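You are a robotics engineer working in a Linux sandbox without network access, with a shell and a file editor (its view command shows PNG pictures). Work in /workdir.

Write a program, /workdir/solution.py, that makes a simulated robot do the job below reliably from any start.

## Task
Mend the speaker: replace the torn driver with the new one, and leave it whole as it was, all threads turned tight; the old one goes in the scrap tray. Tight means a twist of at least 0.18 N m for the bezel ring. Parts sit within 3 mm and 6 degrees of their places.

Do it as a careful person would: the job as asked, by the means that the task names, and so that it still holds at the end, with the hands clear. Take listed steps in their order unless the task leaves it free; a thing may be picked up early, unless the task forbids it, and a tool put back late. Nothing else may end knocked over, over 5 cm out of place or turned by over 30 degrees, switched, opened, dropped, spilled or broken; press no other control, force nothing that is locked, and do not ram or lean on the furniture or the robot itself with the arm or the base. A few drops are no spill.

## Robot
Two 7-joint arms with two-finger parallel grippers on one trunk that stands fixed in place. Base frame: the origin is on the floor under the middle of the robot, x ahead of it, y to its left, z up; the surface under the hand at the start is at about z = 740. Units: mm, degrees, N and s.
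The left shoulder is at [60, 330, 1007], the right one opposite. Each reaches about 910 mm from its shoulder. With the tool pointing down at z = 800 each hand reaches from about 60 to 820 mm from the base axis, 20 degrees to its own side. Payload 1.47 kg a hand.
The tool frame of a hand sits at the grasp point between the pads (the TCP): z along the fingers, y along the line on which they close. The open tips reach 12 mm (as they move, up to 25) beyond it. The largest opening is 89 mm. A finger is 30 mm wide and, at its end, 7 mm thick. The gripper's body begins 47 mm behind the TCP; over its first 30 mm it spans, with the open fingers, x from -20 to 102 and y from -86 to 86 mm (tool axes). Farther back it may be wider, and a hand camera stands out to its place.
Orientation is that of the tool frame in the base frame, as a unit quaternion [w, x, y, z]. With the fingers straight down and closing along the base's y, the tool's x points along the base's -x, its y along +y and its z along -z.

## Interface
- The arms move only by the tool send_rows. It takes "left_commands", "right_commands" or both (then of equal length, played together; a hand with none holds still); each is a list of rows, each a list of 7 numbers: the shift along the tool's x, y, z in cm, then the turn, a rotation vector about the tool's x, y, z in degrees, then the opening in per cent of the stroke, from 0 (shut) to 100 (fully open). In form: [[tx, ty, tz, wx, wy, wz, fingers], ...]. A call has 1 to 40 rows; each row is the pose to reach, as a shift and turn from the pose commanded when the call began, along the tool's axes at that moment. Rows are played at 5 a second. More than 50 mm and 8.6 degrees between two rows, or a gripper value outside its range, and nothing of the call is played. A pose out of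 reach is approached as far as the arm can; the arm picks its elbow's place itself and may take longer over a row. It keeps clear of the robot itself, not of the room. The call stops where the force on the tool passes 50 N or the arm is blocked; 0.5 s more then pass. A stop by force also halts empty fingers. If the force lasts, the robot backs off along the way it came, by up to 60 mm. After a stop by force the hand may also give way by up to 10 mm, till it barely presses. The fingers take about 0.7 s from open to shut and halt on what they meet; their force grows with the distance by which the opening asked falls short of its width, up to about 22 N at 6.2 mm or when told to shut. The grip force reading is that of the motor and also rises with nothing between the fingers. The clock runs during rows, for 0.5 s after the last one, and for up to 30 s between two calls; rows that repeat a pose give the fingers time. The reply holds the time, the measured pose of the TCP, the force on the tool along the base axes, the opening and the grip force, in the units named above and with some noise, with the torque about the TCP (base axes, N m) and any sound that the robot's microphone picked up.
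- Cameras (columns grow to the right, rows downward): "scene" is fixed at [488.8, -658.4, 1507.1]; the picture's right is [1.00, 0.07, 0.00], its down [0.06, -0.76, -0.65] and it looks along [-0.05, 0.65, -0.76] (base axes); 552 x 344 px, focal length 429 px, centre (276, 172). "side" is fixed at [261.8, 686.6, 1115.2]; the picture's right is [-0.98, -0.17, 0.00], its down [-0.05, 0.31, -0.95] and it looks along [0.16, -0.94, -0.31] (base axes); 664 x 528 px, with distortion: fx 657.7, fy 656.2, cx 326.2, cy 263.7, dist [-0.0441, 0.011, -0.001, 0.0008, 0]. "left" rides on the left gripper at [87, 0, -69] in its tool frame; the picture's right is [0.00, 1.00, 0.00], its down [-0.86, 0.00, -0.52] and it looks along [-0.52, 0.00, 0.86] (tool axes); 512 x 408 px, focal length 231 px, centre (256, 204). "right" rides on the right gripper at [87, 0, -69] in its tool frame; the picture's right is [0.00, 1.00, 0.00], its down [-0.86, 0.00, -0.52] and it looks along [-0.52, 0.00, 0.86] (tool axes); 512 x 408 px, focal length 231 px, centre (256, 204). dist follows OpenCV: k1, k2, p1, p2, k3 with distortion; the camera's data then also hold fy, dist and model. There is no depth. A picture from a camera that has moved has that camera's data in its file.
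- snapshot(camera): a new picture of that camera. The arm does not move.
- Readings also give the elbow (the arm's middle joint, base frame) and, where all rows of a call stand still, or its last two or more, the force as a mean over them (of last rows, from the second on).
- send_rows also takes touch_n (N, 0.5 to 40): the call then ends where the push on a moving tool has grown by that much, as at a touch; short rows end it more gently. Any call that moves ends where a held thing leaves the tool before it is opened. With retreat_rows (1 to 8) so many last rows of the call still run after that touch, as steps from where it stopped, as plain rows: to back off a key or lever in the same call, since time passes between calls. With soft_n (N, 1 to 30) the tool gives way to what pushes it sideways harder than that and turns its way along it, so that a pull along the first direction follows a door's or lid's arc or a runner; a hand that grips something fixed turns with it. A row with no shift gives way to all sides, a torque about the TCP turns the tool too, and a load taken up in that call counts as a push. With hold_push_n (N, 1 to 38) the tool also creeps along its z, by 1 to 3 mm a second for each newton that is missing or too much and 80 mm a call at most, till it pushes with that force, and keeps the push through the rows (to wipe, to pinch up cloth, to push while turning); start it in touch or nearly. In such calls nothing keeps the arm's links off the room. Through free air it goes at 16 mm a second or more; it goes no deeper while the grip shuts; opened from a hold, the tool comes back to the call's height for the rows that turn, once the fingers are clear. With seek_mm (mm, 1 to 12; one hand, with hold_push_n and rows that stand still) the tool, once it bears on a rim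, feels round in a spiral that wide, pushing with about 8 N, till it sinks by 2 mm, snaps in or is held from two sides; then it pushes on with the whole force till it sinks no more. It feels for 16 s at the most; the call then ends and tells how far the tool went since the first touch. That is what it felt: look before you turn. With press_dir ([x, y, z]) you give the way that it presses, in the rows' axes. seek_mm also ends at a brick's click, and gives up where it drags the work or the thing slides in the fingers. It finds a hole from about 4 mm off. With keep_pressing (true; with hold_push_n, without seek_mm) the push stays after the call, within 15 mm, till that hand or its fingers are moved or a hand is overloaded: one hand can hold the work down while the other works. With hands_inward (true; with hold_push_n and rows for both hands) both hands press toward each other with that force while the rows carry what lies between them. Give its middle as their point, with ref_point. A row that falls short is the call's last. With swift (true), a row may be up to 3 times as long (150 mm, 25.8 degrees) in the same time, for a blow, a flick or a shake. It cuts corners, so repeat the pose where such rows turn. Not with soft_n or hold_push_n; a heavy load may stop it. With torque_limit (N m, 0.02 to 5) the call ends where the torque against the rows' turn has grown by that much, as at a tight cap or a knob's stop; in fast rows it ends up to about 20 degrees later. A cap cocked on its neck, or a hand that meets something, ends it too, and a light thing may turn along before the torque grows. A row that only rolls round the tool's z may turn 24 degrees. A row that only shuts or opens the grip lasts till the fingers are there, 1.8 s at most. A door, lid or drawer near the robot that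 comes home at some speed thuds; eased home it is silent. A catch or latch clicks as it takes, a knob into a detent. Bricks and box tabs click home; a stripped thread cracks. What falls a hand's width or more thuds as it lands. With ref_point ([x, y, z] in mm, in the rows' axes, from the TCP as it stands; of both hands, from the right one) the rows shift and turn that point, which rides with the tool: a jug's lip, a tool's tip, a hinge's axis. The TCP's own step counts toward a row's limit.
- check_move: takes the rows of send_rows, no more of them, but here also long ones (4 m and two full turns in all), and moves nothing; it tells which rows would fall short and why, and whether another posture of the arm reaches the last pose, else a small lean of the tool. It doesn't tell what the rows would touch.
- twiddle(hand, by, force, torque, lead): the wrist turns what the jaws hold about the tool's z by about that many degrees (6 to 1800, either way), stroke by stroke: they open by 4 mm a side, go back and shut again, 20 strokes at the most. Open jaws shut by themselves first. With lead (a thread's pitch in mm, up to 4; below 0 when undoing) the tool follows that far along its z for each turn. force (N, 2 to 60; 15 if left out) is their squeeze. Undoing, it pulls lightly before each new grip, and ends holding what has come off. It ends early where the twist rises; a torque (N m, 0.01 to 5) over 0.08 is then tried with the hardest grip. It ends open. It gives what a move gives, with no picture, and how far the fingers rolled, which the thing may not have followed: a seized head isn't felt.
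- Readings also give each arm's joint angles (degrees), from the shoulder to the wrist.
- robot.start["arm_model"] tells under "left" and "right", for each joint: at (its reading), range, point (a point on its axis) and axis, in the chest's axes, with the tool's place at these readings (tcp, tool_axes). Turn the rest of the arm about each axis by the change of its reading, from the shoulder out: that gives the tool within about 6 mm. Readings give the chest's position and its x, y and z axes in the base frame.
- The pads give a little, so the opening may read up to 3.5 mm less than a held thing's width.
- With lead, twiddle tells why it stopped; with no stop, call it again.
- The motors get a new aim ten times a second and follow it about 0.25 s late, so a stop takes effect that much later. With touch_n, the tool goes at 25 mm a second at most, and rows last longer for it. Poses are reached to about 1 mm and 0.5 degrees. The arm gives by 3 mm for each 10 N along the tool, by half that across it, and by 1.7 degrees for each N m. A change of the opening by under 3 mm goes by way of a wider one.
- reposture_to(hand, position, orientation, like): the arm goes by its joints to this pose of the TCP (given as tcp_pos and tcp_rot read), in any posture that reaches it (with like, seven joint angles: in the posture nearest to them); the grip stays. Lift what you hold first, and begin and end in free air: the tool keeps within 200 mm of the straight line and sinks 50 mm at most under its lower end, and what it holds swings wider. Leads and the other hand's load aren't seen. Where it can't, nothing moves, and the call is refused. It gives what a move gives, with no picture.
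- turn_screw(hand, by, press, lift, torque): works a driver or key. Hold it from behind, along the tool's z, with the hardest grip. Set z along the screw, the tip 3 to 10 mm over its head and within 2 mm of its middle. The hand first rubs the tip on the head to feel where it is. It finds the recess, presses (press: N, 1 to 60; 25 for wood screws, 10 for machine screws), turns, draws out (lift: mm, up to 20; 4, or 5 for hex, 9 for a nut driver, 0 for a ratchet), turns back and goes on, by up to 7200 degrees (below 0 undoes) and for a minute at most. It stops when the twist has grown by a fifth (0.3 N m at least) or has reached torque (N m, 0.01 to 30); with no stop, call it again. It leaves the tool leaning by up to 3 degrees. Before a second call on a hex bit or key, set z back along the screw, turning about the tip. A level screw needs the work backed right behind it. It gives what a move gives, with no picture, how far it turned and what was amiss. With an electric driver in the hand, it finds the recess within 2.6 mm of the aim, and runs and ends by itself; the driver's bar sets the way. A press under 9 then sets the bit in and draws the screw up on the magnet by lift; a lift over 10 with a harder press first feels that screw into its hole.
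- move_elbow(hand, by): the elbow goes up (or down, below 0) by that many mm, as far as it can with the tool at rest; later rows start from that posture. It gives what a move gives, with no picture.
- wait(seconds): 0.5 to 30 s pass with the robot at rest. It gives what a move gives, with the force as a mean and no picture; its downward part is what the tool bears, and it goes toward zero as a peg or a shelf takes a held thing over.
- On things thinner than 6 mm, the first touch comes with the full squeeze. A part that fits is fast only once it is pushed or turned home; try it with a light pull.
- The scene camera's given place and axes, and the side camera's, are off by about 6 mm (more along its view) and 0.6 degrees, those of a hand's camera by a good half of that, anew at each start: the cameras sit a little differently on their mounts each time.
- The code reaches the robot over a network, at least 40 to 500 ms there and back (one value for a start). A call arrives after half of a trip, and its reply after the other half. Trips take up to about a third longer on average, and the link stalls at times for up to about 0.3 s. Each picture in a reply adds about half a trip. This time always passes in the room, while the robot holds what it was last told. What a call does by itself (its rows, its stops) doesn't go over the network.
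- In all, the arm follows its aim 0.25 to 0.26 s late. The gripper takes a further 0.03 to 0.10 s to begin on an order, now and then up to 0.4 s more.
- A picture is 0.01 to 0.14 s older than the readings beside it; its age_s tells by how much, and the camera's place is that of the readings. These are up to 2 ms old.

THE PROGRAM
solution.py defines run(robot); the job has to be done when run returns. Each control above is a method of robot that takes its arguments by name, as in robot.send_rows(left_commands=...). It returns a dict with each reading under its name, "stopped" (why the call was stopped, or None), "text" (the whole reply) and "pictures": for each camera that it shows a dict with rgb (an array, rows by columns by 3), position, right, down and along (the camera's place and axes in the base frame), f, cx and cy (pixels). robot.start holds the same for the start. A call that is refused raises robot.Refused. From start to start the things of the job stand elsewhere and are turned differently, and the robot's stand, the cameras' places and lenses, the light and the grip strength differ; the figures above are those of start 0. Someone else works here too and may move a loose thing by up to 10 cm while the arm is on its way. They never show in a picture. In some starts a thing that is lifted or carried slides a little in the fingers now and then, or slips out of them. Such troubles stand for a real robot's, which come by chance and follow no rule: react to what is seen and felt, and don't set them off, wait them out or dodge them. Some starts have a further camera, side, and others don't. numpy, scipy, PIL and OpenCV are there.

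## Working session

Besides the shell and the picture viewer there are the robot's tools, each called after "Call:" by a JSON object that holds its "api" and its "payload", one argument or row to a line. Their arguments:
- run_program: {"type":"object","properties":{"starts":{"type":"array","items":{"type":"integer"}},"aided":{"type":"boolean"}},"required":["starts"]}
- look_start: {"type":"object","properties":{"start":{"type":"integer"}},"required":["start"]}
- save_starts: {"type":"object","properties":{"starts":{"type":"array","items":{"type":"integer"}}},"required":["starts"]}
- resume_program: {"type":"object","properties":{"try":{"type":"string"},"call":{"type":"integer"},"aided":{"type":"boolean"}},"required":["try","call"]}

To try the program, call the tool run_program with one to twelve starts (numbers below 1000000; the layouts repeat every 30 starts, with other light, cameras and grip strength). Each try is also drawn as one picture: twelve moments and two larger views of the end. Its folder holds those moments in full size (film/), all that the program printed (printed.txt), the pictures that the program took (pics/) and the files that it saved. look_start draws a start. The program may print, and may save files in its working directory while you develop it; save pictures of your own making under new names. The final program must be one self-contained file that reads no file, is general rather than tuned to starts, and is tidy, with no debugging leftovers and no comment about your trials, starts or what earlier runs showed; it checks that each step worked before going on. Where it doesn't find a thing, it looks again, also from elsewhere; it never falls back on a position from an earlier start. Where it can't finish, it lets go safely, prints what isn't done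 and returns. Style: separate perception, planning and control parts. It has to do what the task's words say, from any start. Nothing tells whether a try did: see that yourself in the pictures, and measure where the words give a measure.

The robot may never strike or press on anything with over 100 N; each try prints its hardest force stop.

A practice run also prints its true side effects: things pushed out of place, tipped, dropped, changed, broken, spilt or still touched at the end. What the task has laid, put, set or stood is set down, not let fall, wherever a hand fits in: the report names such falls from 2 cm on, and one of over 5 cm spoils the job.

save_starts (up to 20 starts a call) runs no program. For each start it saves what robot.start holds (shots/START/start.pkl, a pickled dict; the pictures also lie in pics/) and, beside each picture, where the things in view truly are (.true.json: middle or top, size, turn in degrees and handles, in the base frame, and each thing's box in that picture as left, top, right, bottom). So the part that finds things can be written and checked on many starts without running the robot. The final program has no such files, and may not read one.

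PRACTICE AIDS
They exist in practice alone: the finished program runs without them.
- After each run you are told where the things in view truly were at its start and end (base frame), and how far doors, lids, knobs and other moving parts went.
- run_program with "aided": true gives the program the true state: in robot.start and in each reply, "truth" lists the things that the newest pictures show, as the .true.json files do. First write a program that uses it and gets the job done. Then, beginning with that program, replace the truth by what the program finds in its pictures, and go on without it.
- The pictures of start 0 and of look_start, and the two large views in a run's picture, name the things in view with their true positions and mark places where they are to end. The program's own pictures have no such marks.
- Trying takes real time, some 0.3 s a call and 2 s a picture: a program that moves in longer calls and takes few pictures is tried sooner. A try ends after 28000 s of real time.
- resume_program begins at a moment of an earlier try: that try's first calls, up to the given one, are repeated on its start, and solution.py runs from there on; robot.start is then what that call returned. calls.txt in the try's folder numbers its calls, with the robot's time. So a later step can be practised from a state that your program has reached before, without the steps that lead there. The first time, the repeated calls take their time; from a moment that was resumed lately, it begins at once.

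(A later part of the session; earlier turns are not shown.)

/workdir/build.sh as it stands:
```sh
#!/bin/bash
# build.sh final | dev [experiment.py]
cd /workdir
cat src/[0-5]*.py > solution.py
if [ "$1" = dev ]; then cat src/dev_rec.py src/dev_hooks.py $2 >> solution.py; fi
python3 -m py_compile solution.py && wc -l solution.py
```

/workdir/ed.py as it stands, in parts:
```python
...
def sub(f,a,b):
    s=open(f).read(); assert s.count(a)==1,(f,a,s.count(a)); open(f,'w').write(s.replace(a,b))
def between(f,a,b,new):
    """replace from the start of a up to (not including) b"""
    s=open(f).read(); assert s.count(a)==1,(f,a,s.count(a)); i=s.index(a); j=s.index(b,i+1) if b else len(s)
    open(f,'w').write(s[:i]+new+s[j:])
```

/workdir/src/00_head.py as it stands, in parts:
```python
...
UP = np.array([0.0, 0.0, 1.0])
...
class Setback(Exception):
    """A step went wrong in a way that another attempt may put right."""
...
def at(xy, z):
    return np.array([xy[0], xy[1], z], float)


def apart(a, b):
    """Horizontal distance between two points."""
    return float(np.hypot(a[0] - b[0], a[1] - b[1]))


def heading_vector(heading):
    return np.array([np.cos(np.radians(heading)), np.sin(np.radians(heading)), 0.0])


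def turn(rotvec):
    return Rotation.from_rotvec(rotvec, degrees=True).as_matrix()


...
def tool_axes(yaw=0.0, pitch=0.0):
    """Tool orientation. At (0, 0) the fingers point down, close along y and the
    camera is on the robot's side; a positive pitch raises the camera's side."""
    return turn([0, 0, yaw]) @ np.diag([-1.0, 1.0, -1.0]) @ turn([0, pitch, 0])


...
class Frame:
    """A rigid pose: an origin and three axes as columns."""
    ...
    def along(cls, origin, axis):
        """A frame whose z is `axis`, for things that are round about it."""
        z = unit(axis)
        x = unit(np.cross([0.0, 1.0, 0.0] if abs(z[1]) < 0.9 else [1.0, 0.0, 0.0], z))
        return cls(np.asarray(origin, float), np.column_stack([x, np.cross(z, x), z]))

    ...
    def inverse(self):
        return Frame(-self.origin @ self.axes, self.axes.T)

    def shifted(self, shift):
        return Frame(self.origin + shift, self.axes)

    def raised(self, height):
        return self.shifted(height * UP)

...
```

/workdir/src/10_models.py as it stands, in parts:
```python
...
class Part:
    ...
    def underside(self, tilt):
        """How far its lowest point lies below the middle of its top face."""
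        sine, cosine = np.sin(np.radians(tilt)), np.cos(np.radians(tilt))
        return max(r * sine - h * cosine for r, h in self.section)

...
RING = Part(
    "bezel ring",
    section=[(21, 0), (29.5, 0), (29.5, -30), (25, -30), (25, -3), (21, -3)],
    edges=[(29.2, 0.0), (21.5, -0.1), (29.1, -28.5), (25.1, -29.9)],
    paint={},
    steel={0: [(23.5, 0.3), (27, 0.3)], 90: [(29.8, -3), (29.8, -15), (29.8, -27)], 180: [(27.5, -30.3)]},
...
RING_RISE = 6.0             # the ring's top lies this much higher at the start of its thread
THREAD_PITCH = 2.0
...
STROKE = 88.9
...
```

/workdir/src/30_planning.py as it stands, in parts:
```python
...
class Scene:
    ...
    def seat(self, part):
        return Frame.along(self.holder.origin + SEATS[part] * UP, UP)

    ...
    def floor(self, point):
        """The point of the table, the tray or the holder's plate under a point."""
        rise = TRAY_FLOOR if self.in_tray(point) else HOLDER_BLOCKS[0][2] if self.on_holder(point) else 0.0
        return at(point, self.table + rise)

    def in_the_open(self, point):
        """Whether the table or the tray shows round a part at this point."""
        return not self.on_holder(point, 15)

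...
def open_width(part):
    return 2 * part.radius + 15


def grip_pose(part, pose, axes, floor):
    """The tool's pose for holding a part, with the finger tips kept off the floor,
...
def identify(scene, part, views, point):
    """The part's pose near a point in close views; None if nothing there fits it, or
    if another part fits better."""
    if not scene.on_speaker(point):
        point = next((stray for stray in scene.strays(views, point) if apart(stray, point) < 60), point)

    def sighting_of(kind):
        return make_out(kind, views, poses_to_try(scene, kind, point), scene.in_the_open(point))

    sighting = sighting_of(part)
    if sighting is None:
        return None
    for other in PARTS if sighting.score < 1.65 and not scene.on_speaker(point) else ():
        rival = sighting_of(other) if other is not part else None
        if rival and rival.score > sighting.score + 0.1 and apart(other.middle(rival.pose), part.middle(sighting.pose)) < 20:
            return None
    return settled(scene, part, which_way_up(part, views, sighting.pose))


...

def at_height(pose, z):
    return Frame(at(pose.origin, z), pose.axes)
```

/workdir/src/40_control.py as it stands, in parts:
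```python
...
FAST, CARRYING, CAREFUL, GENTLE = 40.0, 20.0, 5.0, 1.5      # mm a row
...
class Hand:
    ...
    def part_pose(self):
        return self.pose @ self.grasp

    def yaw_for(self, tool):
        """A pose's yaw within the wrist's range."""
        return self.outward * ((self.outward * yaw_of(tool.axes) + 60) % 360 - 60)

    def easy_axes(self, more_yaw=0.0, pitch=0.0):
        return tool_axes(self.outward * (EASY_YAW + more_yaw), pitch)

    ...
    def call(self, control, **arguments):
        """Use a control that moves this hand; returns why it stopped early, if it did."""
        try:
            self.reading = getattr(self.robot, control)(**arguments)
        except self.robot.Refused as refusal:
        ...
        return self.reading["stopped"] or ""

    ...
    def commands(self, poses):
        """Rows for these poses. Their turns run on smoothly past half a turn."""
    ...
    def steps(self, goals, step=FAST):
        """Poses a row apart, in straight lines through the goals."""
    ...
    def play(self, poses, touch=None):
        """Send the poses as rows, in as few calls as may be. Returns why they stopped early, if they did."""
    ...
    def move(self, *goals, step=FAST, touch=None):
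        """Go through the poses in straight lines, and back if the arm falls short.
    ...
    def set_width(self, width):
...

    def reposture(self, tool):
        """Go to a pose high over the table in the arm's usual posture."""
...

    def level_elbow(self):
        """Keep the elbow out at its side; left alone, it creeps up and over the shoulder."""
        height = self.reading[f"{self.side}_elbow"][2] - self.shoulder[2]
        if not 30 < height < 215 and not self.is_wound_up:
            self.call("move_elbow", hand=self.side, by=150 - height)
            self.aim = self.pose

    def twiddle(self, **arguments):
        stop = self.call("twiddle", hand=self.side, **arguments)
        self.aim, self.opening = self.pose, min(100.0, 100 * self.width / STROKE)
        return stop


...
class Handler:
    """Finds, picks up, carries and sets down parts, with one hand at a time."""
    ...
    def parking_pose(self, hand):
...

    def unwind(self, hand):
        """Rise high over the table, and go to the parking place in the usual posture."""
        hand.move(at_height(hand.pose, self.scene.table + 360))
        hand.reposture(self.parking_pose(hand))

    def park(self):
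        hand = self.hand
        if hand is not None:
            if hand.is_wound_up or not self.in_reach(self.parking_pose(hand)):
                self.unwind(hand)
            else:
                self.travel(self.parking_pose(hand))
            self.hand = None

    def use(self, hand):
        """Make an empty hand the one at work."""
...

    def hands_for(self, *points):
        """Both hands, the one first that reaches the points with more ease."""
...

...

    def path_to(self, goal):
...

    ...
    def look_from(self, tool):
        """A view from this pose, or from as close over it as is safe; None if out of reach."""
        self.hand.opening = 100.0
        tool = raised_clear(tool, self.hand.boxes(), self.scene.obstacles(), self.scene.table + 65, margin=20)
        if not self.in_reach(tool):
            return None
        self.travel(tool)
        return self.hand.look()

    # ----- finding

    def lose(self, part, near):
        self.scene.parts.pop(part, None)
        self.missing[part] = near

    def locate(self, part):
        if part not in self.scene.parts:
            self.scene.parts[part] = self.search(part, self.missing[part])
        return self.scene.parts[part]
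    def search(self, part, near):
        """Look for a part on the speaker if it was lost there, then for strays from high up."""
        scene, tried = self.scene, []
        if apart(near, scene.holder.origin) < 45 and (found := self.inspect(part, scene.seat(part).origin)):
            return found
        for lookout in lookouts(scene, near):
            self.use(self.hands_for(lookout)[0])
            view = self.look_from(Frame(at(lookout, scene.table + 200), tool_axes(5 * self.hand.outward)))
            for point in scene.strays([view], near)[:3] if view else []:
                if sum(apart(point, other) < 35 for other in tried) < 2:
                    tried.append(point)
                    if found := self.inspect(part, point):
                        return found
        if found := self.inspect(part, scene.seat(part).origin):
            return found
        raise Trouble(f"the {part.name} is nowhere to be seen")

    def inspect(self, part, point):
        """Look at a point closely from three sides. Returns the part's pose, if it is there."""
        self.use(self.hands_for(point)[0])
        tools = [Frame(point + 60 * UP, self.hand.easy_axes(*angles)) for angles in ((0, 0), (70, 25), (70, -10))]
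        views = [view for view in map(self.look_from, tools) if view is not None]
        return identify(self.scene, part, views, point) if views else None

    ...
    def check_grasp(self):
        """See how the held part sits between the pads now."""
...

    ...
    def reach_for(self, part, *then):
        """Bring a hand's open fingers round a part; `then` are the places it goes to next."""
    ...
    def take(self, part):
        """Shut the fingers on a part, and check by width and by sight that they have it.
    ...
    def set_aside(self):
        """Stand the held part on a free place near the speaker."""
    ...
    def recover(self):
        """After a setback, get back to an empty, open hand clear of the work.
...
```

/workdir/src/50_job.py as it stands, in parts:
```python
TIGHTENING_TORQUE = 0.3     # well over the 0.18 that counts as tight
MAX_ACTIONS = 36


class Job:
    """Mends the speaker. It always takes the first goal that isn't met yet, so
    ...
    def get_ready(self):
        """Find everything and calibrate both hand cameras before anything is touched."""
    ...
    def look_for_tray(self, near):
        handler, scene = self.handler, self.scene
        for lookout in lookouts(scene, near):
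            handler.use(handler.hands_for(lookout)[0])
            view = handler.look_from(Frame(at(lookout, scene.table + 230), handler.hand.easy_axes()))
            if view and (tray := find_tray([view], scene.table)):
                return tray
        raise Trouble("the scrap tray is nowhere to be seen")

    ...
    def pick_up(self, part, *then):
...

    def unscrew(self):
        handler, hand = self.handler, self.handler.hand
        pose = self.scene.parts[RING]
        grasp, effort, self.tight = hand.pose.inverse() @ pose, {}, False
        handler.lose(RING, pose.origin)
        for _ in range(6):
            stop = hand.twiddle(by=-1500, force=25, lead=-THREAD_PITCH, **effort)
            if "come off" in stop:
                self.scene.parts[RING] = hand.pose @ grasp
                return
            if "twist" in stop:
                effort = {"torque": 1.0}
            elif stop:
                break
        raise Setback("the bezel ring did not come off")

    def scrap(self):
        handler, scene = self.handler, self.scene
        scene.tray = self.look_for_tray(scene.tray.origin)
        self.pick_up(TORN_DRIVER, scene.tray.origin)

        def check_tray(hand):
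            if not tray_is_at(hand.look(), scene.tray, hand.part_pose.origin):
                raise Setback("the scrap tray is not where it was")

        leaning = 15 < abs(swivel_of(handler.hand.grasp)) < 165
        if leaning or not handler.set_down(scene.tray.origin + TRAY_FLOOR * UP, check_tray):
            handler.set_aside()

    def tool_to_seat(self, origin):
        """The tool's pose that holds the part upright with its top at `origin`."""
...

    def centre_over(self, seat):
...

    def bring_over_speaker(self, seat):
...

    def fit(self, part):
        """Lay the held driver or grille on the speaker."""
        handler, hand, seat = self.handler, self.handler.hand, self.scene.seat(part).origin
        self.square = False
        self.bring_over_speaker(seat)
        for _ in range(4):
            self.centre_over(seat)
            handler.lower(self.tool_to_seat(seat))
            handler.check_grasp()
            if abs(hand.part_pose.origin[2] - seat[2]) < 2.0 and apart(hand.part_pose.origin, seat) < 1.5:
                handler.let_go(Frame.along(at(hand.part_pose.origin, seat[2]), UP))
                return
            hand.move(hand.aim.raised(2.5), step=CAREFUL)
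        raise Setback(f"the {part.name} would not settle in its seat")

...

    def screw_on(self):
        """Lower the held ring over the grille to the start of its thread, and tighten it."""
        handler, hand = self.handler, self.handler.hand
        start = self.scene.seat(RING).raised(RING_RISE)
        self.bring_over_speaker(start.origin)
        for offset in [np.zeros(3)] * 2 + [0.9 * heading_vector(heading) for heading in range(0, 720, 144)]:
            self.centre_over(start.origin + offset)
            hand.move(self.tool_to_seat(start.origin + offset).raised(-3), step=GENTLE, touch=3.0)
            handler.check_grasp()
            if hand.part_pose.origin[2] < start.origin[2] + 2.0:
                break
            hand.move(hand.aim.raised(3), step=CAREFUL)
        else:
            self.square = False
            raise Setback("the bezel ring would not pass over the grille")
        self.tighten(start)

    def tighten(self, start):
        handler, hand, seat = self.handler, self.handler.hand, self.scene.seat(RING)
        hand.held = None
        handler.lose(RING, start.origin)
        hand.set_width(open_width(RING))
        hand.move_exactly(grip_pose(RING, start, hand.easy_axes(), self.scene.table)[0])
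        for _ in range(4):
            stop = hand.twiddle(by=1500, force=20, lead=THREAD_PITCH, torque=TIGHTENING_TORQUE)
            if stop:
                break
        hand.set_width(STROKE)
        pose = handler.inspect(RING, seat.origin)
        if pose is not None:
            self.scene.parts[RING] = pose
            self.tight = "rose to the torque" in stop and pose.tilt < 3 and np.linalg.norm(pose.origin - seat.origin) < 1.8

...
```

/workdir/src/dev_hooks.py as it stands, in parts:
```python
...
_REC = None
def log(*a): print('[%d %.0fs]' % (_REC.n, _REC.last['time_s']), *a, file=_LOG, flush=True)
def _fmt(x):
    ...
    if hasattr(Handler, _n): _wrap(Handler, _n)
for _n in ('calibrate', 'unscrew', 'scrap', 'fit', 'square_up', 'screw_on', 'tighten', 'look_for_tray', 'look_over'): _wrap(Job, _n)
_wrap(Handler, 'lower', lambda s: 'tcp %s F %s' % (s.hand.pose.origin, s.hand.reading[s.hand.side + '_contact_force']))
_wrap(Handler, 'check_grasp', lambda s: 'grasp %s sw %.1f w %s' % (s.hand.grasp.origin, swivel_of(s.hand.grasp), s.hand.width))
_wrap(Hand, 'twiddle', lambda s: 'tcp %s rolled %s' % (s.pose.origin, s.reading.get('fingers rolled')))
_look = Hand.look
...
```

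```bash
cd /workdir; for d in runs/01[6-9]_*; do echo -n "$d: "; awk '/\] screw_on/{f=1;n=0} f&&/check_grasp/{n++} f&&(/\] tighten/||/!! screw_on/){printf "%d%s ", n-1, (/!!/?"X":""); f=0}' $d/log.txt; echo -n " fit:"; awk '/\] fit /{f=1;n=0} f&&/check_grasp/{n++} f&&(/\] let_go/||/!! fit/){printf "%d%s ", n-1, (/!!/?"X":""); f=0}' $d/log.txt; echo; done; grep -v CHECK runs/019_start1/log.txt | sed -n '/\[219 526s\] screw_on/,/\[257/p' | grep -E "find_in_hand" | cut -c1-170
```

```text
runs/016_start13:  fit:
runs/016_start16:  fit:
runs/017_start14: 2  fit:1 2 
runs/017_start15: 2  fit:-1X 1 1 
runs/017_start16: 1  fit:1 1 
runs/017_start17: 3  fit:1 1 
runs/017_start18: 1  fit:1 1 
runs/017_start19: 2  fit:1 1 
runs/018_start20: -1X  fit:1 1 
runs/018_start21:  fit:2 -1X 
runs/018_start22:  fit:
runs/018_start23:  fit:
runs/018_start24: 2  fit:1 -1X -1X 1 
runs/018_start25:  fit:1 1 
runs/019_start1: 7X 2  fit:-1X 1 1 
runs/019_start20: 2  fit:1 1 
runs/019_start22: 3  fit:1 1 
runs/019_start25:  fit:
runs/019_start26: 1  fit:1 -1X 1 
runs/019_start27: 2  fit:1 -1X 1 
runs/019_start28:  fit:1 -1X 
runs/019_start29:  fit:
runs/019_start3: 3  fit:1 1 
[222 534s]     find_in_hand S(F([461.1 -58.7 878.4] t0.4 h161) e0.93 s0.83) bezel ring mid [461.2 -58.8 863.4] TRUE [461.0, -59.0, 863.0] t0 0.8s
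[227 544s]     find_in_hand S(F([460.  -59.8 862.3] t0.0 h-111) e0.91 s0.83) bezel ring mid [460.  -59.8 847.3] TRUE [459.0, -60.0, 847.0] t1 0.8s
[231 551s]     find_in_hand S(F([459.7 -60.2 862.3] t0.2 h-118) e0.95 s0.83) bezel ring mid [459.8 -60.2 847.3] TRUE [459.0, -60.0, 847.0] t1 0.8s
[236 559s]     find_in_hand S(F([460.9 -59.4 861.7] t0.5 h-162) e0.88 s0.83) bezel ring mid [461.1 -59.4 846.7] TRUE [460.0, -60.0, 847.0] t1 0.8s
[240 566s]     find_in_hand S(F([458.9 -59.4 862.6] t0.4 h8) e0.96 s0.83) bezel ring mid [458.8 -59.4 847.6] TRUE [458.0, -59.0, 847.0] t1 0.9s
[246 576s]     find_in_hand S(F([460.1 -60.4 862.3] t0.3 h68) e0.92 s0.83) bezel ring mid [460.  -60.5 847.3] TRUE [460.0, -61.0, 847.0] t1 0.7s
[252 588s]     find_in_hand S(F([460.1 -58.1 845.5] t0.3 h-129) e0.80 s0.83) bezel ring mid [460.2 -58.  830.5] TRUE [460.0, -58.0, 830.0] t1 0.7s
[256 594s]     find_in_hand S(F([458.3 -60.  845.3] t0.5 h-126) e0.79 s0.83) bezel ring mid [458.3 -59.9 830.3] TRUE [458.0, -60.0, 830.0] t1 0.7s
```

```bash
cd /workdir; cat ed.py; cat e3.py | head -30; cat > p1.py <<'EOF'
from ed import *
# --- elbow
between(C,'    def level_elbow(self):','    def twiddle(self','''    def level_elbow(self, lowest=30.0, highest=215.0):
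        """Keep the elbow out at its side; left alone, it creeps up and over the shoulder."""
        height = self.reading[f"{self.side}_elbow"][2] - self.shoulder[2]
        if not lowest < height < highest and not self.is_wound_up:
            self.call("move_elbow", hand=self.side, by=(lowest + 2 * highest) / 3 - height)
            self.aim = self.pose

''')
# --- unwind
between(C,'    def unwind(self, hand):','    def park(self)','''    def unwind(self, hand):
        """Rise as high as the arm will, drawing it in, and park it in its usual posture."""
        start, parking = hand.pose, self.parking_pose(hand)
        clear = at_height(start, max(start.origin[2], self.scene.table + 200))
        high = at_height(start.shifted(0.3 * (parking.origin - start.origin)), self.scene.table + 360)
        hand.play(hand.steps([clear, high]))
        hand.reposture(parking)

''')
EOF
python3 p1.py && grep -n "def level_elbow" -A8 src/40_control.py | head -12
```

```text
C='src/40_control.py'; P='src/20_perception.py'; J='src/50_job.py'; M='src/10_models.py'; L='src/30_planning.py'; H='src/00_head.py'; D='src/dev_hooks.py'
def sub(f,a,b):
    s=open(f).read(); assert s.count(a)==1,(f,a,s.count(a)); open(f,'w').write(s.replace(a,b))
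def between(f,a,b,new):
    """replace from the start of a up to (not including) b"""
    s=open(f).read(); assert s.count(a)==1,(f,a,s.count(a)); i=s.index(a); j=s.index(b,i+1) if b else len(s)
    open(f,'w').write(s[:i]+new+s[j:])
def dev_run(robot):
    job=Job(robot); H=job.handler; sc=job.scene
    job.get_ready()
    for _ in range(2): job.advance()
    for part in (GRILLE,NEW_DRIVER):
      for attempt in range(2):
        try:
            if part is GRILLE: H.inspect(part,part.middle(H.locate(part)))
            job.pick_up(part)
            H.turn_over()
            H.set_aside()
            pose=H.inspect(part,part.middle(sc.parts[part])); log('inspected',_fmt(pose),_true(part))
            job.pick_up(part)
            H.turn_over()
            H.set_aside()
            break
        except Setback as e:
            log(e); H.recover()
    H.park()
160:    def level_elbow(self, lowest=30.0, highest=215.0):
161-        """Keep the elbow out at its side; left alone, it creeps up and over the shoulder."""
162-        height = self.reading[f"{self.side}_elbow"][2] - self.shoulder[2]
163-        if not lowest < height < highest and not self.is_wound_up:
164-            self.call("move_elbow", hand=self.side, by=(lowest + 2 * highest) / 3 - height)
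165-            self.aim = self.pose
166-
167-    def twiddle(self, **arguments):
168-        stop = self.call("twiddle", hand=self.side, **arguments)
```

```bash
cd /workdir; cat > p1.py <<'EOF'
from ed import *
sub(C,'''    def twiddle(self, **arguments):
        stop = self.call("twiddle", hand=self.side, **arguments)
''','''    def twiddle(self, **arguments):
        self.level_elbow(highest=130.0)
        stop = self.call("twiddle", hand=self.side, **arguments)
''')
between(J,'    def unscrew(self):','    def scrap(self)','''    def unscrew(self):
        """Undo the ring, a few strokes at a time, till the fingers hold it free."""
        handler, hand = self.handler, self.handler.hand
        pose = self.scene.parts[RING]
        grasp, effort, self.tight = hand.pose.inverse() @ pose, {}, False
        free = self.scene.seat(RING).origin + RING_RISE * UP
        handler.lose(RING, pose.origin)
        for _ in range(2 + round((free[2] - pose.origin[2]) / THREAD_PITCH * 360 / SPELL)):
            stop = hand.twiddle(by=-SPELL, force=25, lead=-THREAD_PITCH, **effort)
            gripped = hand.pose @ grasp
            if "come off" in stop:
                self.scene.parts[RING] = gripped
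                return
            if "twist" in stop:
                effort = {"torque": 1.0}
            elif stop or apart(gripped.origin, free) > 3 or gripped.origin[2] > free[2] + 5:
                break
        raise Setback("the bezel ring did not come off")

''')
sub(J,'''MAX_ACTIONS = 36
''','''SPELL = 480                 # degrees of turning, after which the arm's posture is checked
MAX_ACTIONS = 36
''')
sub(J,'''        for _ in range(4):
            stop = hand.twiddle(by=1500, force=20''','''        for _ in range(5):
            stop = hand.twiddle(by=SPELL, force=20''')
between(J,'    def screw_on(self):','    def tighten(self','''    def screw_on(self):
        """Lower the held ring over grille, driver and neck to the start of its thread, and tighten it."""
        start = self.scene.seat(RING).raised(RING_RISE)
        self.bring_over_speaker(start.origin)
        while self.handler.hand.part_pose.origin[2] > start.origin[2] + 2.0:
            self.ease_down(start.origin)
        self.tighten(start)

    def ease_down(self, start):
        """Try the held ring at and round the speaker's middle till it sinks past an edge."""
        handler, hand = self.handler, self.handler.hand
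        height = hand.part_pose.origin[2]
        for offset in [np.zeros(3)] + [0.9 * heading_vector(heading) for heading in range(0, 720, 144)]:
            hand.move(hand.aim.raised(3), step=CAREFUL)
            self.centre_over(start + offset)
            hand.move(self.tool_to_seat(start + offset).raised(-3), step=GENTLE, touch=3.0)
            handler.check_grasp()
            if hand.part_pose.origin[2] < max(height - 2.5, start[2] + 2.0):
                return
        self.square = False
        raise Setback("the bezel ring would not pass over the grille")

''')
# search
sub(C,'if apart(near, scene.holder.origin) < 45 and','if apart(near, scene.holder.origin) < 110 and')
sub(C,'''            self.use(self.hands_for(lookout)[0])
            view = self.look_from(Frame(at(lookout, scene.table + 200), tool_axes(5 * self.hand.outward)))
''','''            view = self.look_down_on(lookout)
''')
sub(C,'''    # ----- finding
''','''    def look_down_on(self, point):
        """A view from high over a point, or from as near that as is easy for an arm."""
        place = np.array([max(point[0], 360.0), point[1], self.scene.table + 220])
        self.use(self.hands_for(place)[0])
        return self.look_from(Frame(place, tool_axes(10 * self.hand.outward)))

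    # ----- finding
''')
sub(C,'return identify(self.scene, part, views, point) if views else None','return identify(self.scene, part, views, point) if len(views) > 1 else None')
sub(J,'''            handler.use(handler.hands_for(lookout)[0])
            view = handler.look_from(Frame(at(lookout, scene.table + 230), handler.hand.easy_axes()))
''','''            view = handler.look_down_on(lookout)
''')
sub(L,'''    sighting = sighting_of(part)
    if sighting is None:
        return None
''','''    sighting = sighting_of(part)
    if sighting is None or scene.afloat(part, sighting.pose):
        return None
''')
sub(L,'''    def in_the_open(self, point):''','''    def afloat(self, part, pose):
        """Whether a part at this pose would hang in the air."""
        middle = part.middle(pose)
        return self.in_the_open(middle) and pose.origin[2] - part.underside(pose.tilt) > self.floor(middle)[2] + 15

    def in_the_open(self, point):''')
EOF
python3 p1.py; cat > e5.py <<'EOF'
def dev_run(robot):
    job=Job(robot); H=job.handler; sc=job.scene
    job.get_ready()
    job.pick_up(RING)
    for k in range(4):
        hand=H.hand
        hand.move(hand.aim.raised(8+7*k),step=10.0)
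        hand.held=None; hand.set_width(hand.width+6); H.lose(RING,hand.pose.origin)
        H.recover()
        pose=H.reach_for(RING)
        log('ring at',_fmt(pose))
        try:
          if k%2==0:
            hand=H.hand; hand.set_width(0)
            t=hand.move(hand.aim.raised(7),step=GENTLE,touch=5.0)
            log('DIRECT touched',t,hand.pose.origin,hand.reading[hand.side+'_contact_force'])
            if t:
                hand.move(hand.aim.raised(-2),step=GENTLE); job.unscrew()
            else: sc.parts[RING]=pose.raised(7)
          else: job.unscrew()
          H.take(RING)
        except Setback as e:
          log(e); H.recover(); job.pick_up(RING)
    H.set_aside(); H.park()
EOF
sed -i "s/'tcp %s rolled %s' % (s.pose.origin, s.reading.get('fingers rolled'))/'tcp %s rolled %s elbow %.0f j2 %.0f' % (s.pose.origin, s.reading.get('fingers rolled'), s.reading[s.side+'_elbow'][2]-1007, s.joints[1])/" src/dev_hooks.py; ./build.sh dev e5.py
```

```text
1949 solution.py
```

Call:
{"api": "run_program", "payload": {
  "starts": [25,24,3],
  "aided": true
}}

```text
start 25: the program ran to its end; ended at 470 s after 141 calls; force stops 0; side effects: none; picture: runs/020_start25/film.png
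truly, at the start (base frame, mm): driver middle [506.0, -248.0, 754.0], turned 119.0 degrees; round grille middle [560.0, -110.0, 828.0], turned -90.0 degrees; bezel ring middle [560.0, -110.0, 820.0], turned -90.0 degrees; torn driver middle [560.0, -110.0, 810.0], turned -90.0 degrees; can scrap top [493.0, 86.0, 744.0], turned -106.0 degrees; scrap tray middle [493.0, 86.0, 752.0], turned -106.0 degrees; leaflet middle [844.0, -45.0, 873.0], turned -76.0 degrees
truly, at the end (base frame, mm): driver middle [506.0, -248.0, 754.0], turned 119.0 degrees; round grille middle [560.0, -110.0, 828.0], turned -90.0 degrees; bezel ring middle [560.0, -110.0, 826.0], turned 144.0 degrees; torn driver middle [560.0, -110.0, 810.0], turned -90.0 degrees; can scrap top [493.0, 86.0, 744.0], turned -106.0 degrees; scrap tray middle [493.0, 86.0, 752.0], turned -106.0 degrees; leaflet middle [844.0, -45.0, 873.0], turned -76.0 degrees
**k)
             ~^^^^^^^^^^^^^^^
  File "solution.py", line 1683, in unscrew
    raise Setback("the bezel ring did not come off")
<run_path>.Setback: the bezel ring did not come off

During handling of the above exception, another exception occurred:

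Traceback (most recent call last):
  File "solution.py", line 1923, in run
    try: (globals().get('dev_run') or _final_run)(_REC)
         ~~~~~~~~~~~~~~~~~~~~~~~~~~~~~~~~~~~~~~~~^^^^^^
  File "solution.py", line 1948, in dev_run
    log(e); H.recover(); job.pick_up(RING)
                         ~~~~~~~~~~~^^^^^^
  File "solution.py", line 1663, in pick_up
    self.unscrew()
    ~~~~~~~~~~~~^^
  File "solution.py", line 1900, in g
    try: r = f(self, *a, **k)
             ~^^^^^^^^^^^^^^^
  File "solution.py", line 1683, in unscrew
    raise Setback("the bezel ring did not come off")
<run_path>.Setback: the bezel ring did not come off

start 24: the program ran to its end; ended at 537 s after 204 calls; force stops 0; side effects: none; picture: runs/020_start24/film.png
truly, at the start (base frame, mm): driver middle [320.0, -69.0, 754.0], turned -133.0 degrees; round grille middle [410.0, 90.0, 828.0], turned -90.0 degrees; bezel ring middle [410.0, 90.0, 820.0], turned -90.0 degrees; torn driver middle [410.0, 90.0, 810.0], turned -90.0 degrees; can scrap top [424.0, 264.0, 744.0], turned -98.0 degrees; scrap tray middle [424.0, 264.0, 752.0], turned -98.0 degrees; leaflet middle [682.0, 113.0, 873.0], turned -103.0 degrees
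truly, at the end (base frame, mm): driver middle [320.0, -69.0, 754.0], turned -133.0 degrees; round grille middle [410.0, 90.0, 828.0], turned -90.0 degrees; bezel ring middle [289.0, 130.0, 755.0], turned -148.0 degrees; torn driver middle [410.0, 90.0, 810.0], turned -90.0 degrees; can scrap top [424.0, 264.0, 744.0], turned -98.0 degrees; woofer cone middle [480.0, -500.0, 755.0], turned -90.0 degrees; spider ring middle [320.0, -450.0, 746.0], turned -90.0 degrees; voice coil middle [310.0, -570.0, 769.0], turned -90.0 degrees; scrap tray middle [424.0, 264.0, 752.0], turned -98.0 degrees; woofer frame middle [417.0, -740.0, 782.0], turned -90.0 degrees

start 3: the program ran to its end; ended at 2 s after 2 calls; force stops 0; side effects: none; picture: runs/020_start3/film.png
truly, at the start (base frame, mm): driver middle [324.0, -27.0, 754.0], turned 122.0 degrees; round grille middle [410.0, 90.0, 828.0], turned -90.0 degrees; bezel ring middle [410.0, 90.0, 820.0], turned -90.0 degrees; torn driver middle [410.0, 90.0, 810.0], turned -90.0 degrees; can scrap top [306.0, 324.0, 744.0], turned -86.0 degrees; leaflet middle [675.0, 178.0, 873.0], turned -84.0 degrees; scrap tray middle [306.0, 324.0, 752.0], turned -86.0 degrees
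truly, at the end (base frame, mm): driver middle [324.0, -27.0, 754.0], turned 122.0 degrees; round grille middle [410.0, 90.0, 828.0], turned -90.0 degrees; bezel ring middle [410.0, 90.0, 820.0], turned -90.0 degrees; torn driver middle [410.0, 90.0, 810.0], turned -90.0 degrees; can scrap top [306.0, 324.0, 744.0], turned -86.0 degrees; scrap tray middle [306.0, 324.0, 752.0], turned -86.0 degrees; leaflet middle [675.0, 178.0, 873.0], turned -84.0 degrees
~~~~~~^^^^^^
  File "solution.py", line 1928, in dev_run
    job.get_ready()
    ~~~~~~~~~~~~~^^
  File "solution.py", line 1540, in get_ready
    handler.unwind(hand)
    ~~~~~~~~~~~~~~^^^^^^
  File "solution.py", line 1900, in g
    try: r = f(self, *a, **k)
             ~^^^^^^^^^^^^^^^
  File "solution.py", line 1239, in unwind
    hand.reposture(parking)
    ~~~~~~~~~~~~~~^^^^^^^^^
  File "solution.py", line 1196, in reposture
    self.call("reposture_to", hand=self.side, position=tool.origin.tolist(), orientation=[w, x, y, z],
    ~~~~~~~~~^^^^^^^^^^^^^^^^^^^^^^^^^^^^^^^^^^^^^^^^^^^^^^^^^^^^^^^^^^^^^^^^^^^^^^^^^^^^^^^^^^^^^^^^^
              like=USUAL_JOINTS)
              ^^^^^^^^^^^^^^^^^^
  File "solution.py", line 1124, in call
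    raise Setback(f"{control} was refused: {refusal}") from refusal
<run_path>.Setback: reposture_to was refused: it found no way there; nothing moved
```

```bash
cd /workdir; for s in 25 24; do echo == $s; grep -v CHECK runs/020_start$s/log.txt | cut -c1-200 | grep -E "twiddle ->|DIRECT|ring at|!!|SOUND|find_in_hand|unscrew"; done; cat runs/020_start3/log.txt | head -5 | cut -c1-200
```

```text
== 25
[63 113s] unscrew
[64 160s]     twiddle ->  tcp [ 560.1 -109.7  837. ] rolled -480.0 elbow 205 j2 40
[66 199s]     twiddle ->  tcp [ 560.3 -109.3  840.1] rolled -480.0 elbow 157 j2 55
[68 218s]     twiddle -> it has come off its thread and is still held tcp [ 559.6 -109.1  846.8] rolled -180.0 elbow 142 j2 59
[70 219s]     find_in_hand S(F([ 560.2 -109.1  848.2] t0.4 h88) e0.74 s0.83) bezel ring mid [ 560.2 -109.2  833.2] TRUE [559.0, -109.0, 833.0] t1 0.7s
[92 257s] ring at F([ 560.2 -109.8  842.3] t0.1 h-36)
[94 260s] DIRECT touched True [ 560.  -109.7  840. ] [0.3, 0.6, -0.4]
[95 262s] unscrew
[96 287s]     twiddle -> it has come off its thread and is still held tcp [ 561.5 -109.7  846.8] rolled -241.0 elbow 127 j2 62
[98 288s]     find_in_hand S(F([ 561.6 -110.5  848.3] t1.2 h-18) e0.78 s0.83) bezel ring mid [ 561.3 -110.4  833.3] TRUE [560.0, -111.0, 833.0] t1 0.8s
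[119 325s] ring at F([ 560.5 -110.1  842.2] t0.5 h-62)
[119 325s] unscrew
[120 380s]     twiddle ->  tcp [ 560.  -109.   848.4] rolled -480.0 elbow 222 j2 35
[120 380s]   !! unscrew Setback('the bezel ring did not come off')
[140 416s] unscrew
[141 470s]     twiddle ->  tcp [ 560.6 -110.7  846.4] rolled -480.0 elbow 217 j2 37
[141 470s]   !! unscrew Setback('the bezel ring did not come off')
    else: job.unscrew()
  File "solution.py", line 1683, in unscrew
    self.unscrew()
  File "solution.py", line 1683, in unscrew
== 24
[67 114s] unscrew
[69 153s]     twiddle ->  tcp [409.1  90.5 835.5] rolled -480.0 elbow 266 j2 24
[71 192s]     twiddle ->  tcp [410.   89.9 838.6] rolled -480.0 elbow 282 j2 11
[73 211s]     twiddle -> it has come off its thread and is still held tcp [410.2  90.3 845.2] rolled -170.0 elbow 207 j2 46
[75 212s]     find_in_hand S(F([410.3  88.9 846.2] t1.0 h3) e0.89 s0.81) bezel ring mid [410.   88.8 831.2] TRUE [410.0, 90.0, 831.0] t1 0.9s
[99 255s] ring at F([410.1  90.1 841.4] t0.2 h-33)
[101 259s] DIRECT touched True [409.7  89.6 840.3] [-1.7, 1.4, -0.3]
[102 260s] unscrew
[103 270s]     twiddle -> it has come off its thread and is still held tcp [409.4  90.9 846. ] rolled -270.0 elbow 281 j2 16
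[105 271s]     find_in_hand S(F([410.   90.2 847. ] t0.3 h55) e0.89 s0.81) bezel ring mid [410.   90.1 832. ] TRUE [410.0, 90.0, 832.0] t0 0.7s
[130 316s] ring at F([410.1  90.2 841.4] t0.3 h82)
[130 316s] unscrew
[131 356s]     twiddle -> it has come off its thread and is still held tcp [411.   90.2 847.5] rolled -452.0 elbow 288 j2 8
[133 358s]     find_in_hand S(F([410.7  90.6 846.5] t0.3 h73) e0.89 s0.80) bezel ring mid [410.6  90.6 831.5] TRUE [410.0, 91.0, 831.0] t0 0.7s
[156 403s] ring at F([410.1  90.2 841.3] t0.1 h-101)
[158 406s] DIRECT touched True [410.8  90.1 840.7] [0.0, 0.6, 0.2]
[159 408s] unscrew
[160 417s]     twiddle -> it has come off its thread and is still held tcp [410.9  89.8 847.1] rolled -270.0 elbow 275 j2 17
[162 418s]     find_in_hand S(F([411.1  89.9 847.9] t0.8 h7) e0.86 s0.81) bezel ring mid [410.9  89.9 832.9] TRUE [411.0, 90.0, 833.0] t1 0.8s
[187 464s] ring at F([410.1  90.2 841.2] t0.2 h-169)
[187 464s] unscrew
[188 505s]     twiddle -> it has come off its thread and is still held tcp [411.   88.8 848.5] rolled -452.0 elbow 289 j2 7
[190 507s]     find_in_hand S(F([410.6  89.8 847.4] t0.3 h163) e0.88 s0.80) bezel ring mid [410.6  89.8 832.4] TRUE [410.0, 90.0, 832.0] t0 0.8s
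[196 521s]     find_in_hand S(F([288.8 129.9 834.8] t0.1 h-64) e0.88 s0.83) bezel ring mid [288.8 130.  819.8] TRUE [288.0, 130.0, 820.0] t1 0.7s
[0 0s] unwind left
[2 2s]   !! unwind Setback('reposture_to was refused: it found no way there; nothing moved')
[2 2s] Traceback (most recent call last):
  File "solution.py", line 1122, in call
    self.reading = getattr(self.robot, control)(**arguments)
```

```bash
cd /workdir; cat > p1.py <<'EOF'
from ed import *
between(C,'    def unwind(self, hand):','    def park(self)','''    def unwind(self, hand):
        """Rise as high as the arm will, and go to the parking place in its usual posture.
        If it finds no way there, it tries from other places."""
        others = [(x, y * hand.outward) for x, y in ((440, 170), (500, 280), (380, 240))]
        for place in [hand.pose.origin] + others:
            hand.play(hand.steps([Frame(at(place, self.scene.table + 360), hand.pose.axes)]))
            hand.aim = hand.pose
            with contextlib.suppress(Setback):
                hand.reposture(self.parking_pose(hand))
                return
        hand.move(self.parking_pose(hand))

''')
EOF
python3 p1.py; cat > e6.py <<'EOF'
def dev_run(robot):
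    job=Job(robot); H=job.handler; sc=job.scene
    job.get_ready()
    job.pick_up(RING)
    log(H.hand.reading['text'])
    for k in range(6):
        hand=H.hand
        hand.move(hand.aim.raised(8+4*k),step=10.0)
        hand.held=None; hand.set_width(hand.width+6); H.lose(RING,hand.pose.origin)
        H.recover()
        sc.parts[RING]=sc.seat(RING).raised(6)
        pose=H.reach_for(RING)
        hand=H.hand
        hand.move(Frame(hand.aim.origin,tool_axes(-150 if hand.side=='right' else 0)))
        if k in (2,5):
            for i in range(8):
                stop=hand.twiddle(by=-100,force=25,lead=-2.0); log('TEXT',hand.reading['text'][:hand.reading['text'].find('time_s')][:300].replace('\n',' '))
                if stop: break
        else:
          hand.set_width(0); base=hand.aim
          for i in range(0,14):
            goal=Frame(base.origin+UP*(i*15/180),turn([0,0,15*i])@base.axes)
            hand.move(goal,step=GENTLE)
            t=hand.move(goal.raised(7),step=GENTLE,touch=5.0)
            log('MANUAL',15*i,'touched',t,hand.pose.origin,hand.reading[hand.side+'_contact_force'],hand.reading[hand.side+'_moment'])
            if not t: break
        sc.parts[RING]=pose.raised(7)
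        H.take(RING)
    H.set_aside(); H.park()
EOF
./build.sh dev e6.py
```

```text
1958 solution.py
```

Call:
{"api": "run_program", "payload": {
  "starts": [25,3],
  "aided": true
}}

```text
start 25: the program ran to its end; ended at 802 s after 226 calls; force stops 0; side effects: none; picture: runs/021_start25/film.png
truly, at the start (base frame, mm): driver middle [506.0, -248.0, 754.0], turned 119.0 degrees; round grille middle [560.0, -110.0, 828.0], turned -90.0 degrees; bezel ring middle [560.0, -110.0, 820.0], turned -90.0 degrees; torn driver middle [560.0, -110.0, 810.0], turned -90.0 degrees; can scrap top [493.0, 86.0, 744.0], turned -106.0 degrees; scrap tray middle [493.0, 86.0, 752.0], turned -106.0 degrees; leaflet middle [844.0, -45.0, 873.0], turned -76.0 degrees
truly, at the end (base frame, mm): driver middle [506.0, -248.0, 754.0], turned 119.0 degrees; round grille middle [560.0, -110.0, 828.0], turned -91.0 degrees; bezel ring middle [578.0, -330.0, 755.0], turned -95.0 degrees; torn driver middle [560.0, -110.0, 810.0], turned -90.0 degrees; can scrap top [493.0, 86.0, 744.0], turned -106.0 degrees; spider ring middle [470.0, -650.0, 746.0], turned -90.0 degrees

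start 3: the program ran to its end; ended at 521 s after 195 calls; force stops 0; side effects: none; picture: runs/021_start3/film.png
truly, at the start (base frame, mm): driver middle [324.0, -27.0, 754.0], turned 122.0 degrees; round grille middle [410.0, 90.0, 828.0], turned -90.0 degrees; bezel ring middle [410.0, 90.0, 820.0], turned -90.0 degrees; torn driver middle [410.0, 90.0, 810.0], turned -90.0 degrees; can scrap top [306.0, 324.0, 744.0], turned -86.0 degrees; leaflet middle [675.0, 178.0, 873.0], turned -84.0 degrees; scrap tray middle [306.0, 324.0, 752.0], turned -86.0 degrees
truly, at the end (base frame, mm): driver middle [324.0, -27.0, 754.0], turned 122.0 degrees; round grille middle [413.0, 81.0, 828.0], turned -93.0 degrees; bezel ring middle [412.0, 82.0, 830.0], turned -99.0 degrees; torn driver middle [409.0, 89.0, 810.0], turned -88.0 degrees; can scrap top [306.0, 324.0, 744.0], turned -86.0 degrees; leaflet middle [675.0, 178.0, 873.0], turned -84.0 degrees; scrap tray middle [306.0, 324.0, 752.0], turned -86.0 degrees; woofer cone middle [480.0, -500.0, 755.0], turned -90.0 degrees; spider ring middle [320.0, -450.0, 746.0], turned -90.0 degrees; voice coil middle [310.0, -570.0, 769.0], turned -90.0 degrees; woofer frame middle [417.0, -740.0, 782.0], turned -90.0 degrees
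Traceback (most recent call last):
  File "solution.py", line 1927, in run
    try: (globals().get('dev_run') or _final_run)(_REC)
         ~~~~~~~~~~~~~~~~~~~~~~~~~~~~~~~~~~~~~~~~^^^^^^
  File "solution.py", line 1941, in dev_run
    pose=H.reach_for(RING)
  File "solution.py", line 1904, in g
    try: r = f(self, *a, **k)
             ~^^^^^^^^^^^^^^^
  File "solution.py", line 1380, in reach_for
    pose = self.see(part, pose)
  File "solution.py", line 1354, in see
    raise Setback(f"the {part.name} is not where it was")
<run_path>.Setback: the bezel ring is not where it was
```

```bash
cd /workdir; for s in 25 3; do echo == $s; grep -v CHECK runs/021_start$s/log.txt | cut -c1-260 | grep -E "twiddle ->|MANUAL|TEXT|!!|SOUND|unscrew|take|twiddle:|rolled|stroke"; done
```

```text
== 25
[63 113s] unscrew
[64 160s]     twiddle ->  tcp [ 559.8 -109.6  836.3] rolled -480.0 elbow 212 j2 39
[66 200s]     twiddle ->  tcp [ 559.7 -110.1  838.8] rolled -480.0 elbow 156 j2 56
[68 219s]     twiddle -> it has come off its thread and is still held tcp [ 559.9 -110.   844.4] rolled -180.0 elbow 139 j2 60
[68 219s] take bezel ring
[85 248s] MANUAL 0 touched True [ 560.2 -109.8  840. ] [0.4, -1.1, 0.4] [0.0, 0.02, -0.02]
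[87 251s] MANUAL 15 touched True [ 559.6 -110.3  840.3] [0.8, -0.7, 0.6] [0.05, 0.0, -0.02]
[89 254s] MANUAL 30 touched True [ 561.  -109.1  843.8] [-1.5, -1.8, 4.2] [-0.06, 0.19, 0.0]
[91 258s] MANUAL 45 touched True [ 559.9 -110.   841.2] [0.3, 1.4, -1.5] [0.03, 0.0, 0.0]
[93 261s] MANUAL 60 touched False [ 559.6 -110.6  846.9] [0.3, 0.6, -0.3] [-0.03, -0.01, 0.0]
[93 261s] take bezel ring
[111 292s] MANUAL 0 touched True [ 560.1 -109.8  840. ] [-0.6, 0.3, -0.2] [-0.01, 0.04, 0.0]
[113 295s] MANUAL 15 touched False [ 560.  -109.5  846.7] [1.4, 0.9, -0.5] [0.02, -0.02, 0.0]
[113 295s] take bezel ring
[129 338s]     twiddle ->  tcp [ 560.6 -110.   841.1] rolled -100.0 elbow 171 j2 52
[129 338s] TEXT 
[131 362s]     twiddle ->  tcp [ 560.2 -108.7  843.6] rolled -100.0 elbow 130 j2 62
[131 362s] TEXT 
[132 384s]     twiddle ->  tcp [ 559.6 -109.1  845. ] rolled -100.0 elbow 147 j2 58
[132 384s] TEXT 
[134 415s]     twiddle ->  tcp [ 560.6 -109.1  846.5] rolled -100.0 elbow 157 j2 56
[134 415s] TEXT 
[136 445s]     twiddle ->  tcp [ 560.4 -110.   846.9] rolled -100.0 elbow 152 j2 56
[136 445s] TEXT 
[138 469s]     twiddle ->  tcp [ 560.8 -107.9  850. ] rolled -100.0 elbow 127 j2 63
[138 469s] TEXT 
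[139 497s]     twiddle ->  tcp [ 560.6 -109.7  852. ] rolled -100.0 elbow 174 j2 51
[139 497s] TEXT 
[141 521s]     twiddle ->  tcp [ 559.7 -110.   852.6] rolled -100.0 elbow 127 j2 62
[141 521s] TEXT 
[141 521s] take bezel ring
[158 550s] MANUAL 0 touched True [ 560.5 -109.8  839.1] [0.5, 0.3, -0.2] [0.01, 0.05, -0.01]
[160 553s] MANUAL 15 touched True [ 560.1 -110.1  839.7] [-0.4, 0.9, -0.2] [-0.06, -0.02, 0.01]
[162 556s] MANUAL 30 touched True [ 560.5 -110.3  839.5] [-0.1, 0.4, 0.6] [0.01, 0.04, 0.0]
[164 560s] MANUAL 45 touched False [ 561.  -110.4  845.4] [0.1, -0.6, -0.8] [0.02, 0.01, -0.02]
[164 560s] take bezel ring
[182 591s] MANUAL 0 touched True [ 560.  -109.8  840.1] [0.1, 0.1, 0.1] [-0.03, -0.02, 0.03]
[184 595s] MANUAL 15 touched False [ 560.9 -110.2  846.2] [-0.4, 1.0, 0.2] [0.01, 0.01, -0.01]
[184 595s] take bezel ring
[200 639s]     twiddle ->  tcp [ 559.  -108.6  841.5] rolled -100.0 elbow 169 j2 52
[200 639s] TEXT 
[202 662s]     twiddle ->  tcp [ 558.2 -109.2  843.3] rolled -100.0 elbow 133 j2 61
[202 662s] TEXT 
[204 677s]     twiddle ->  tcp [ 560.  -109.6  845. ] rolled -100.0 elbow 124 j2 64
[204 677s] TEXT 
[205 699s]     twiddle ->  tcp [ 560.7 -109.7  845. ] rolled -100.0 elbow 166 j2 53
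[205 699s] TEXT 
[207 721s]     twiddle ->  tcp [ 559.8 -109.2  844.7] rolled -100.0 elbow 150 j2 57
[207 721s] TEXT 
[209 736s]     twiddle ->  tcp [ 560.2 -109.6  845.4] rolled -100.0 elbow 123 j2 64
[209 736s] TEXT 
[210 757s]     twiddle ->  tcp [ 560.7 -109.3  845.9] rolled -100.0 elbow 166 j2 53
[210 757s] TEXT 
[212 779s]     twiddle ->  tcp [ 561.2 -110.   846.1] rolled -100.0 elbow 151 j2 58
[212 779s] TEXT 
[212 779s] take bezel ring
== 3
[67 115s] unscrew
[69 153s]     twiddle ->  tcp [409.1  91.1 835.6] rolled -480.0 elbow 265 j2 24
[71 191s]     twiddle ->  tcp [410.1  89.9 838.4] rolled -480.0 elbow 282 j2 12
[73 210s]     twiddle -> it has come off its thread and is still held tcp [410.   90.4 843.8] rolled -170.0 elbow 201 j2 47
[73 210s] take bezel ring
[91 240s] MANUAL 0 touched True [410.4  90.  839.7] [0.1, 0.5, -0.3] [0.01, 0.01, -0.02]
[93 244s] MANUAL 15 touched False [410.1  90.3 846. ] [0.0, 0.7, -0.3] [0.02, -0.03, -0.03]
[93 244s] take bezel ring
[110 267s] MANUAL 0 touched True [410.4  90.1 839.8] [-0.5, 0.6, 1.6] [0.02, 0.0, -0.05]
[112 271s] MANUAL 15 touched False [409.4  90.3 846.8] [-0.7, -0.3, -0.5] [-0.02, -0.03, 0.01]
[112 271s] take bezel ring
[127 306s]     twiddle ->  tcp [409.3  88.6 841.2] rolled -100.0 elbow 221 j2 40
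[127 306s] TEXT 
[129 323s]     twiddle ->  tcp [415.4  90.6 843. ] rolled -100.0 elbow 268 j2 22
[129 323s] TEXT 
[131 340s]     twiddle ->  tcp [410.   89.4 844.5] rolled -100.0 elbow 193 j2 49
[131 340s] TEXT 
[133 355s]     twiddle ->  tcp [409.7  89.4 845.6] rolled -100.0 elbow 260 j2 27
[133 355s] TEXT 
[135 377s]     twiddle ->  tcp [410.1  89.5 846.6] rolled -100.0 elbow 233 j2 37
[135 377s] TEXT 
[137 400s]     twiddle ->  tcp [409.1  89.6 847.1] rolled -100.0 elbow 241 j2 35
[137 400s] TEXT 
[139 416s]     twiddle ->  tcp [409.2  90.5 847.8] rolled -100.0 elbow 258 j2 27
[139 416s] TEXT 
[141 437s]     twiddle ->  tcp [409.9  89.8 848.6] rolled -100.0 elbow 232 j2 38
[141 437s] TEXT 
[141 437s] take bezel ring
[160 470s] MANUAL 0 touched True [409.8  90.2 840.1] [-0.4, -0.5, -0.4] [-0.03, -0.01, -0.03]
[162 473s] MANUAL 15 touched True [410.5  90.3 840.6] [1.5, -3.5, 0.5] [0.03, -0.03, -0.17]
[164 475s] MANUAL 30 touched True [409.4  90.  840.6] [-0.7, -2.3, 0.4] [-0.02, 0.01, 0.0]
[166 479s] MANUAL 45 touched False [410.1  91.6 846.9] [0.9, 1.5, -0.5] [-0.02, -0.02, -0.01]
[166 479s] take bezel ring
[183 504s] MANUAL 0 touched False [412.2  94.2 846.5] [-0.4, -4.4, -0.9] [-0.06, -0.03, 0.03]
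[183 504s] take bezel ring
[195 520s]   !! reach_for Setback('the bezel ring is not where it was')
```

```bash
cd /workdir; cat > p1.py <<'EOF'
from ed import *
between(J,'    def unscrew(self):','    def scrap(self)','''    def unscrew(self):
        """Undo the ring till the fingers hold it free."""
        hand, pose = self.handler.hand, self.scene.parts[RING]
        grasp, self.tight = hand.pose.inverse() @ pose, False
        rise = max(self.scene.seat(RING).origin[2] + RING_RISE - pose.origin[2], 0.0)
        self.handler.lose(RING, pose.origin)
        is_off = rise > 1.0 and self.spin_off(360 * rise / THREAD_PITCH + 150)
        if not (is_off or any(self.draw_off(at(pose.origin, pose.origin[2] + rise)) for _ in range(3))):
            raise Setback("the bezel ring did not come off")
        self.scene.parts[RING] = hand.pose @ grasp

    def spin_off(self, degrees):
        """Turn the ring back, a few strokes at a time. Returns whether it has come off."""
        spells, effort = int(degrees / SPELL) + 1, {}
        for _ in range(spells):
            stop = self.handler.hand.twiddle(by=-degrees / spells, force=25, lead=-THREAD_PITCH, **effort)
            if "come off" in stop:
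                return True
            if "twist" in stop:
                effort = {"torque": 1.0}
            elif stop:
                raise Setback(f"undoing the bezel ring, {stop}")
        return False

    def draw_off(self, top):
        """Turn the ring past the start of its thread in one long stroke. Returns whether it lifts."""
        hand = self.handler.hand
        grip = grip_pose(RING, Frame.along(top, UP), hand.easy_axes(45), self.scene.table)[0]
        hand.set_width(open_width(RING))
        hand.move(rolled(grip, (hand.yaw - hand.yaw_for(grip) - 60) / 2), rolled(grip, -60), step=CAREFUL)
        hand.set_width(0)
        hand.move(rolled(grip, 60).raised(THREAD_PITCH / 3), step=GENTLE)
        return not hand.move(hand.aim.raised(6), step=GENTLE, touch=5.0)

''')
sub(L,'''def at_height(pose, z):''','''def rolled(tool, degrees):
    """The pose, turned anticlockwise about the upright through it."""
    return Frame(tool.origin, turn(degrees * UP) @ tool.axes)


def at_height(pose, z):''')
sub(D,"'calibrate', 'unscrew',","'calibrate', 'unscrew', 'draw_off', 'ease_down',")
EOF
python3 p1.py; cat > e7.py <<'EOF'
# slips right over the speaker: at the first lifts and the last approaches
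_go_over=Handler.go_over
_drops={'left':3,'done':set()}
def _dropping(self,goal):
    hand=self.hand
    if 'rng' not in _drops: _drops['rng']=np.random.default_rng(int(abs(_REC.start['left_tcp_pos'][0]*1000+_REC.start['right_tcp_pos'][1]*77))+_SEED)
    rng=_drops['rng']
    if hand.held and _drops['left'] and hand.held not in _drops['done'] and apart(hand.pose.origin,self.scene.holder.origin)<15 and rng.random()<(0.9 if hand.held is RING else 0.5):
        _drops['left']-=1; part=hand.held; _drops['done'].add(part)
        path=self.path_to(goal); top=path[0].origin[2]-hand.pose.origin[2]
        poses=hand.steps([path[0]],10.0); j=rng.integers(max(len(poses)//2,1),len(poses)+1)
        rows=hand.commands(poses)[hand.side+'_commands']; rows+=[list(rows[-1]) for _ in range(3)]
        for r in rows[j:]: r[6]=100*(hand.width+6)/STROKE
        hand.call('send_rows',**{hand.side+'_commands':rows[:40]}); hand.aim=hand.pose; hand.set_width(0)
        log('FORCED DROP',part.name,hand.pose.origin,j,len(poses))
        raise Setback('forced drop of the '+part.name)
    return _go_over(self,goal)
Handler.go_over=_dropping
_SEED=1
EOF
./build.sh dev e7.py
```

```text
1968 solution.py
```

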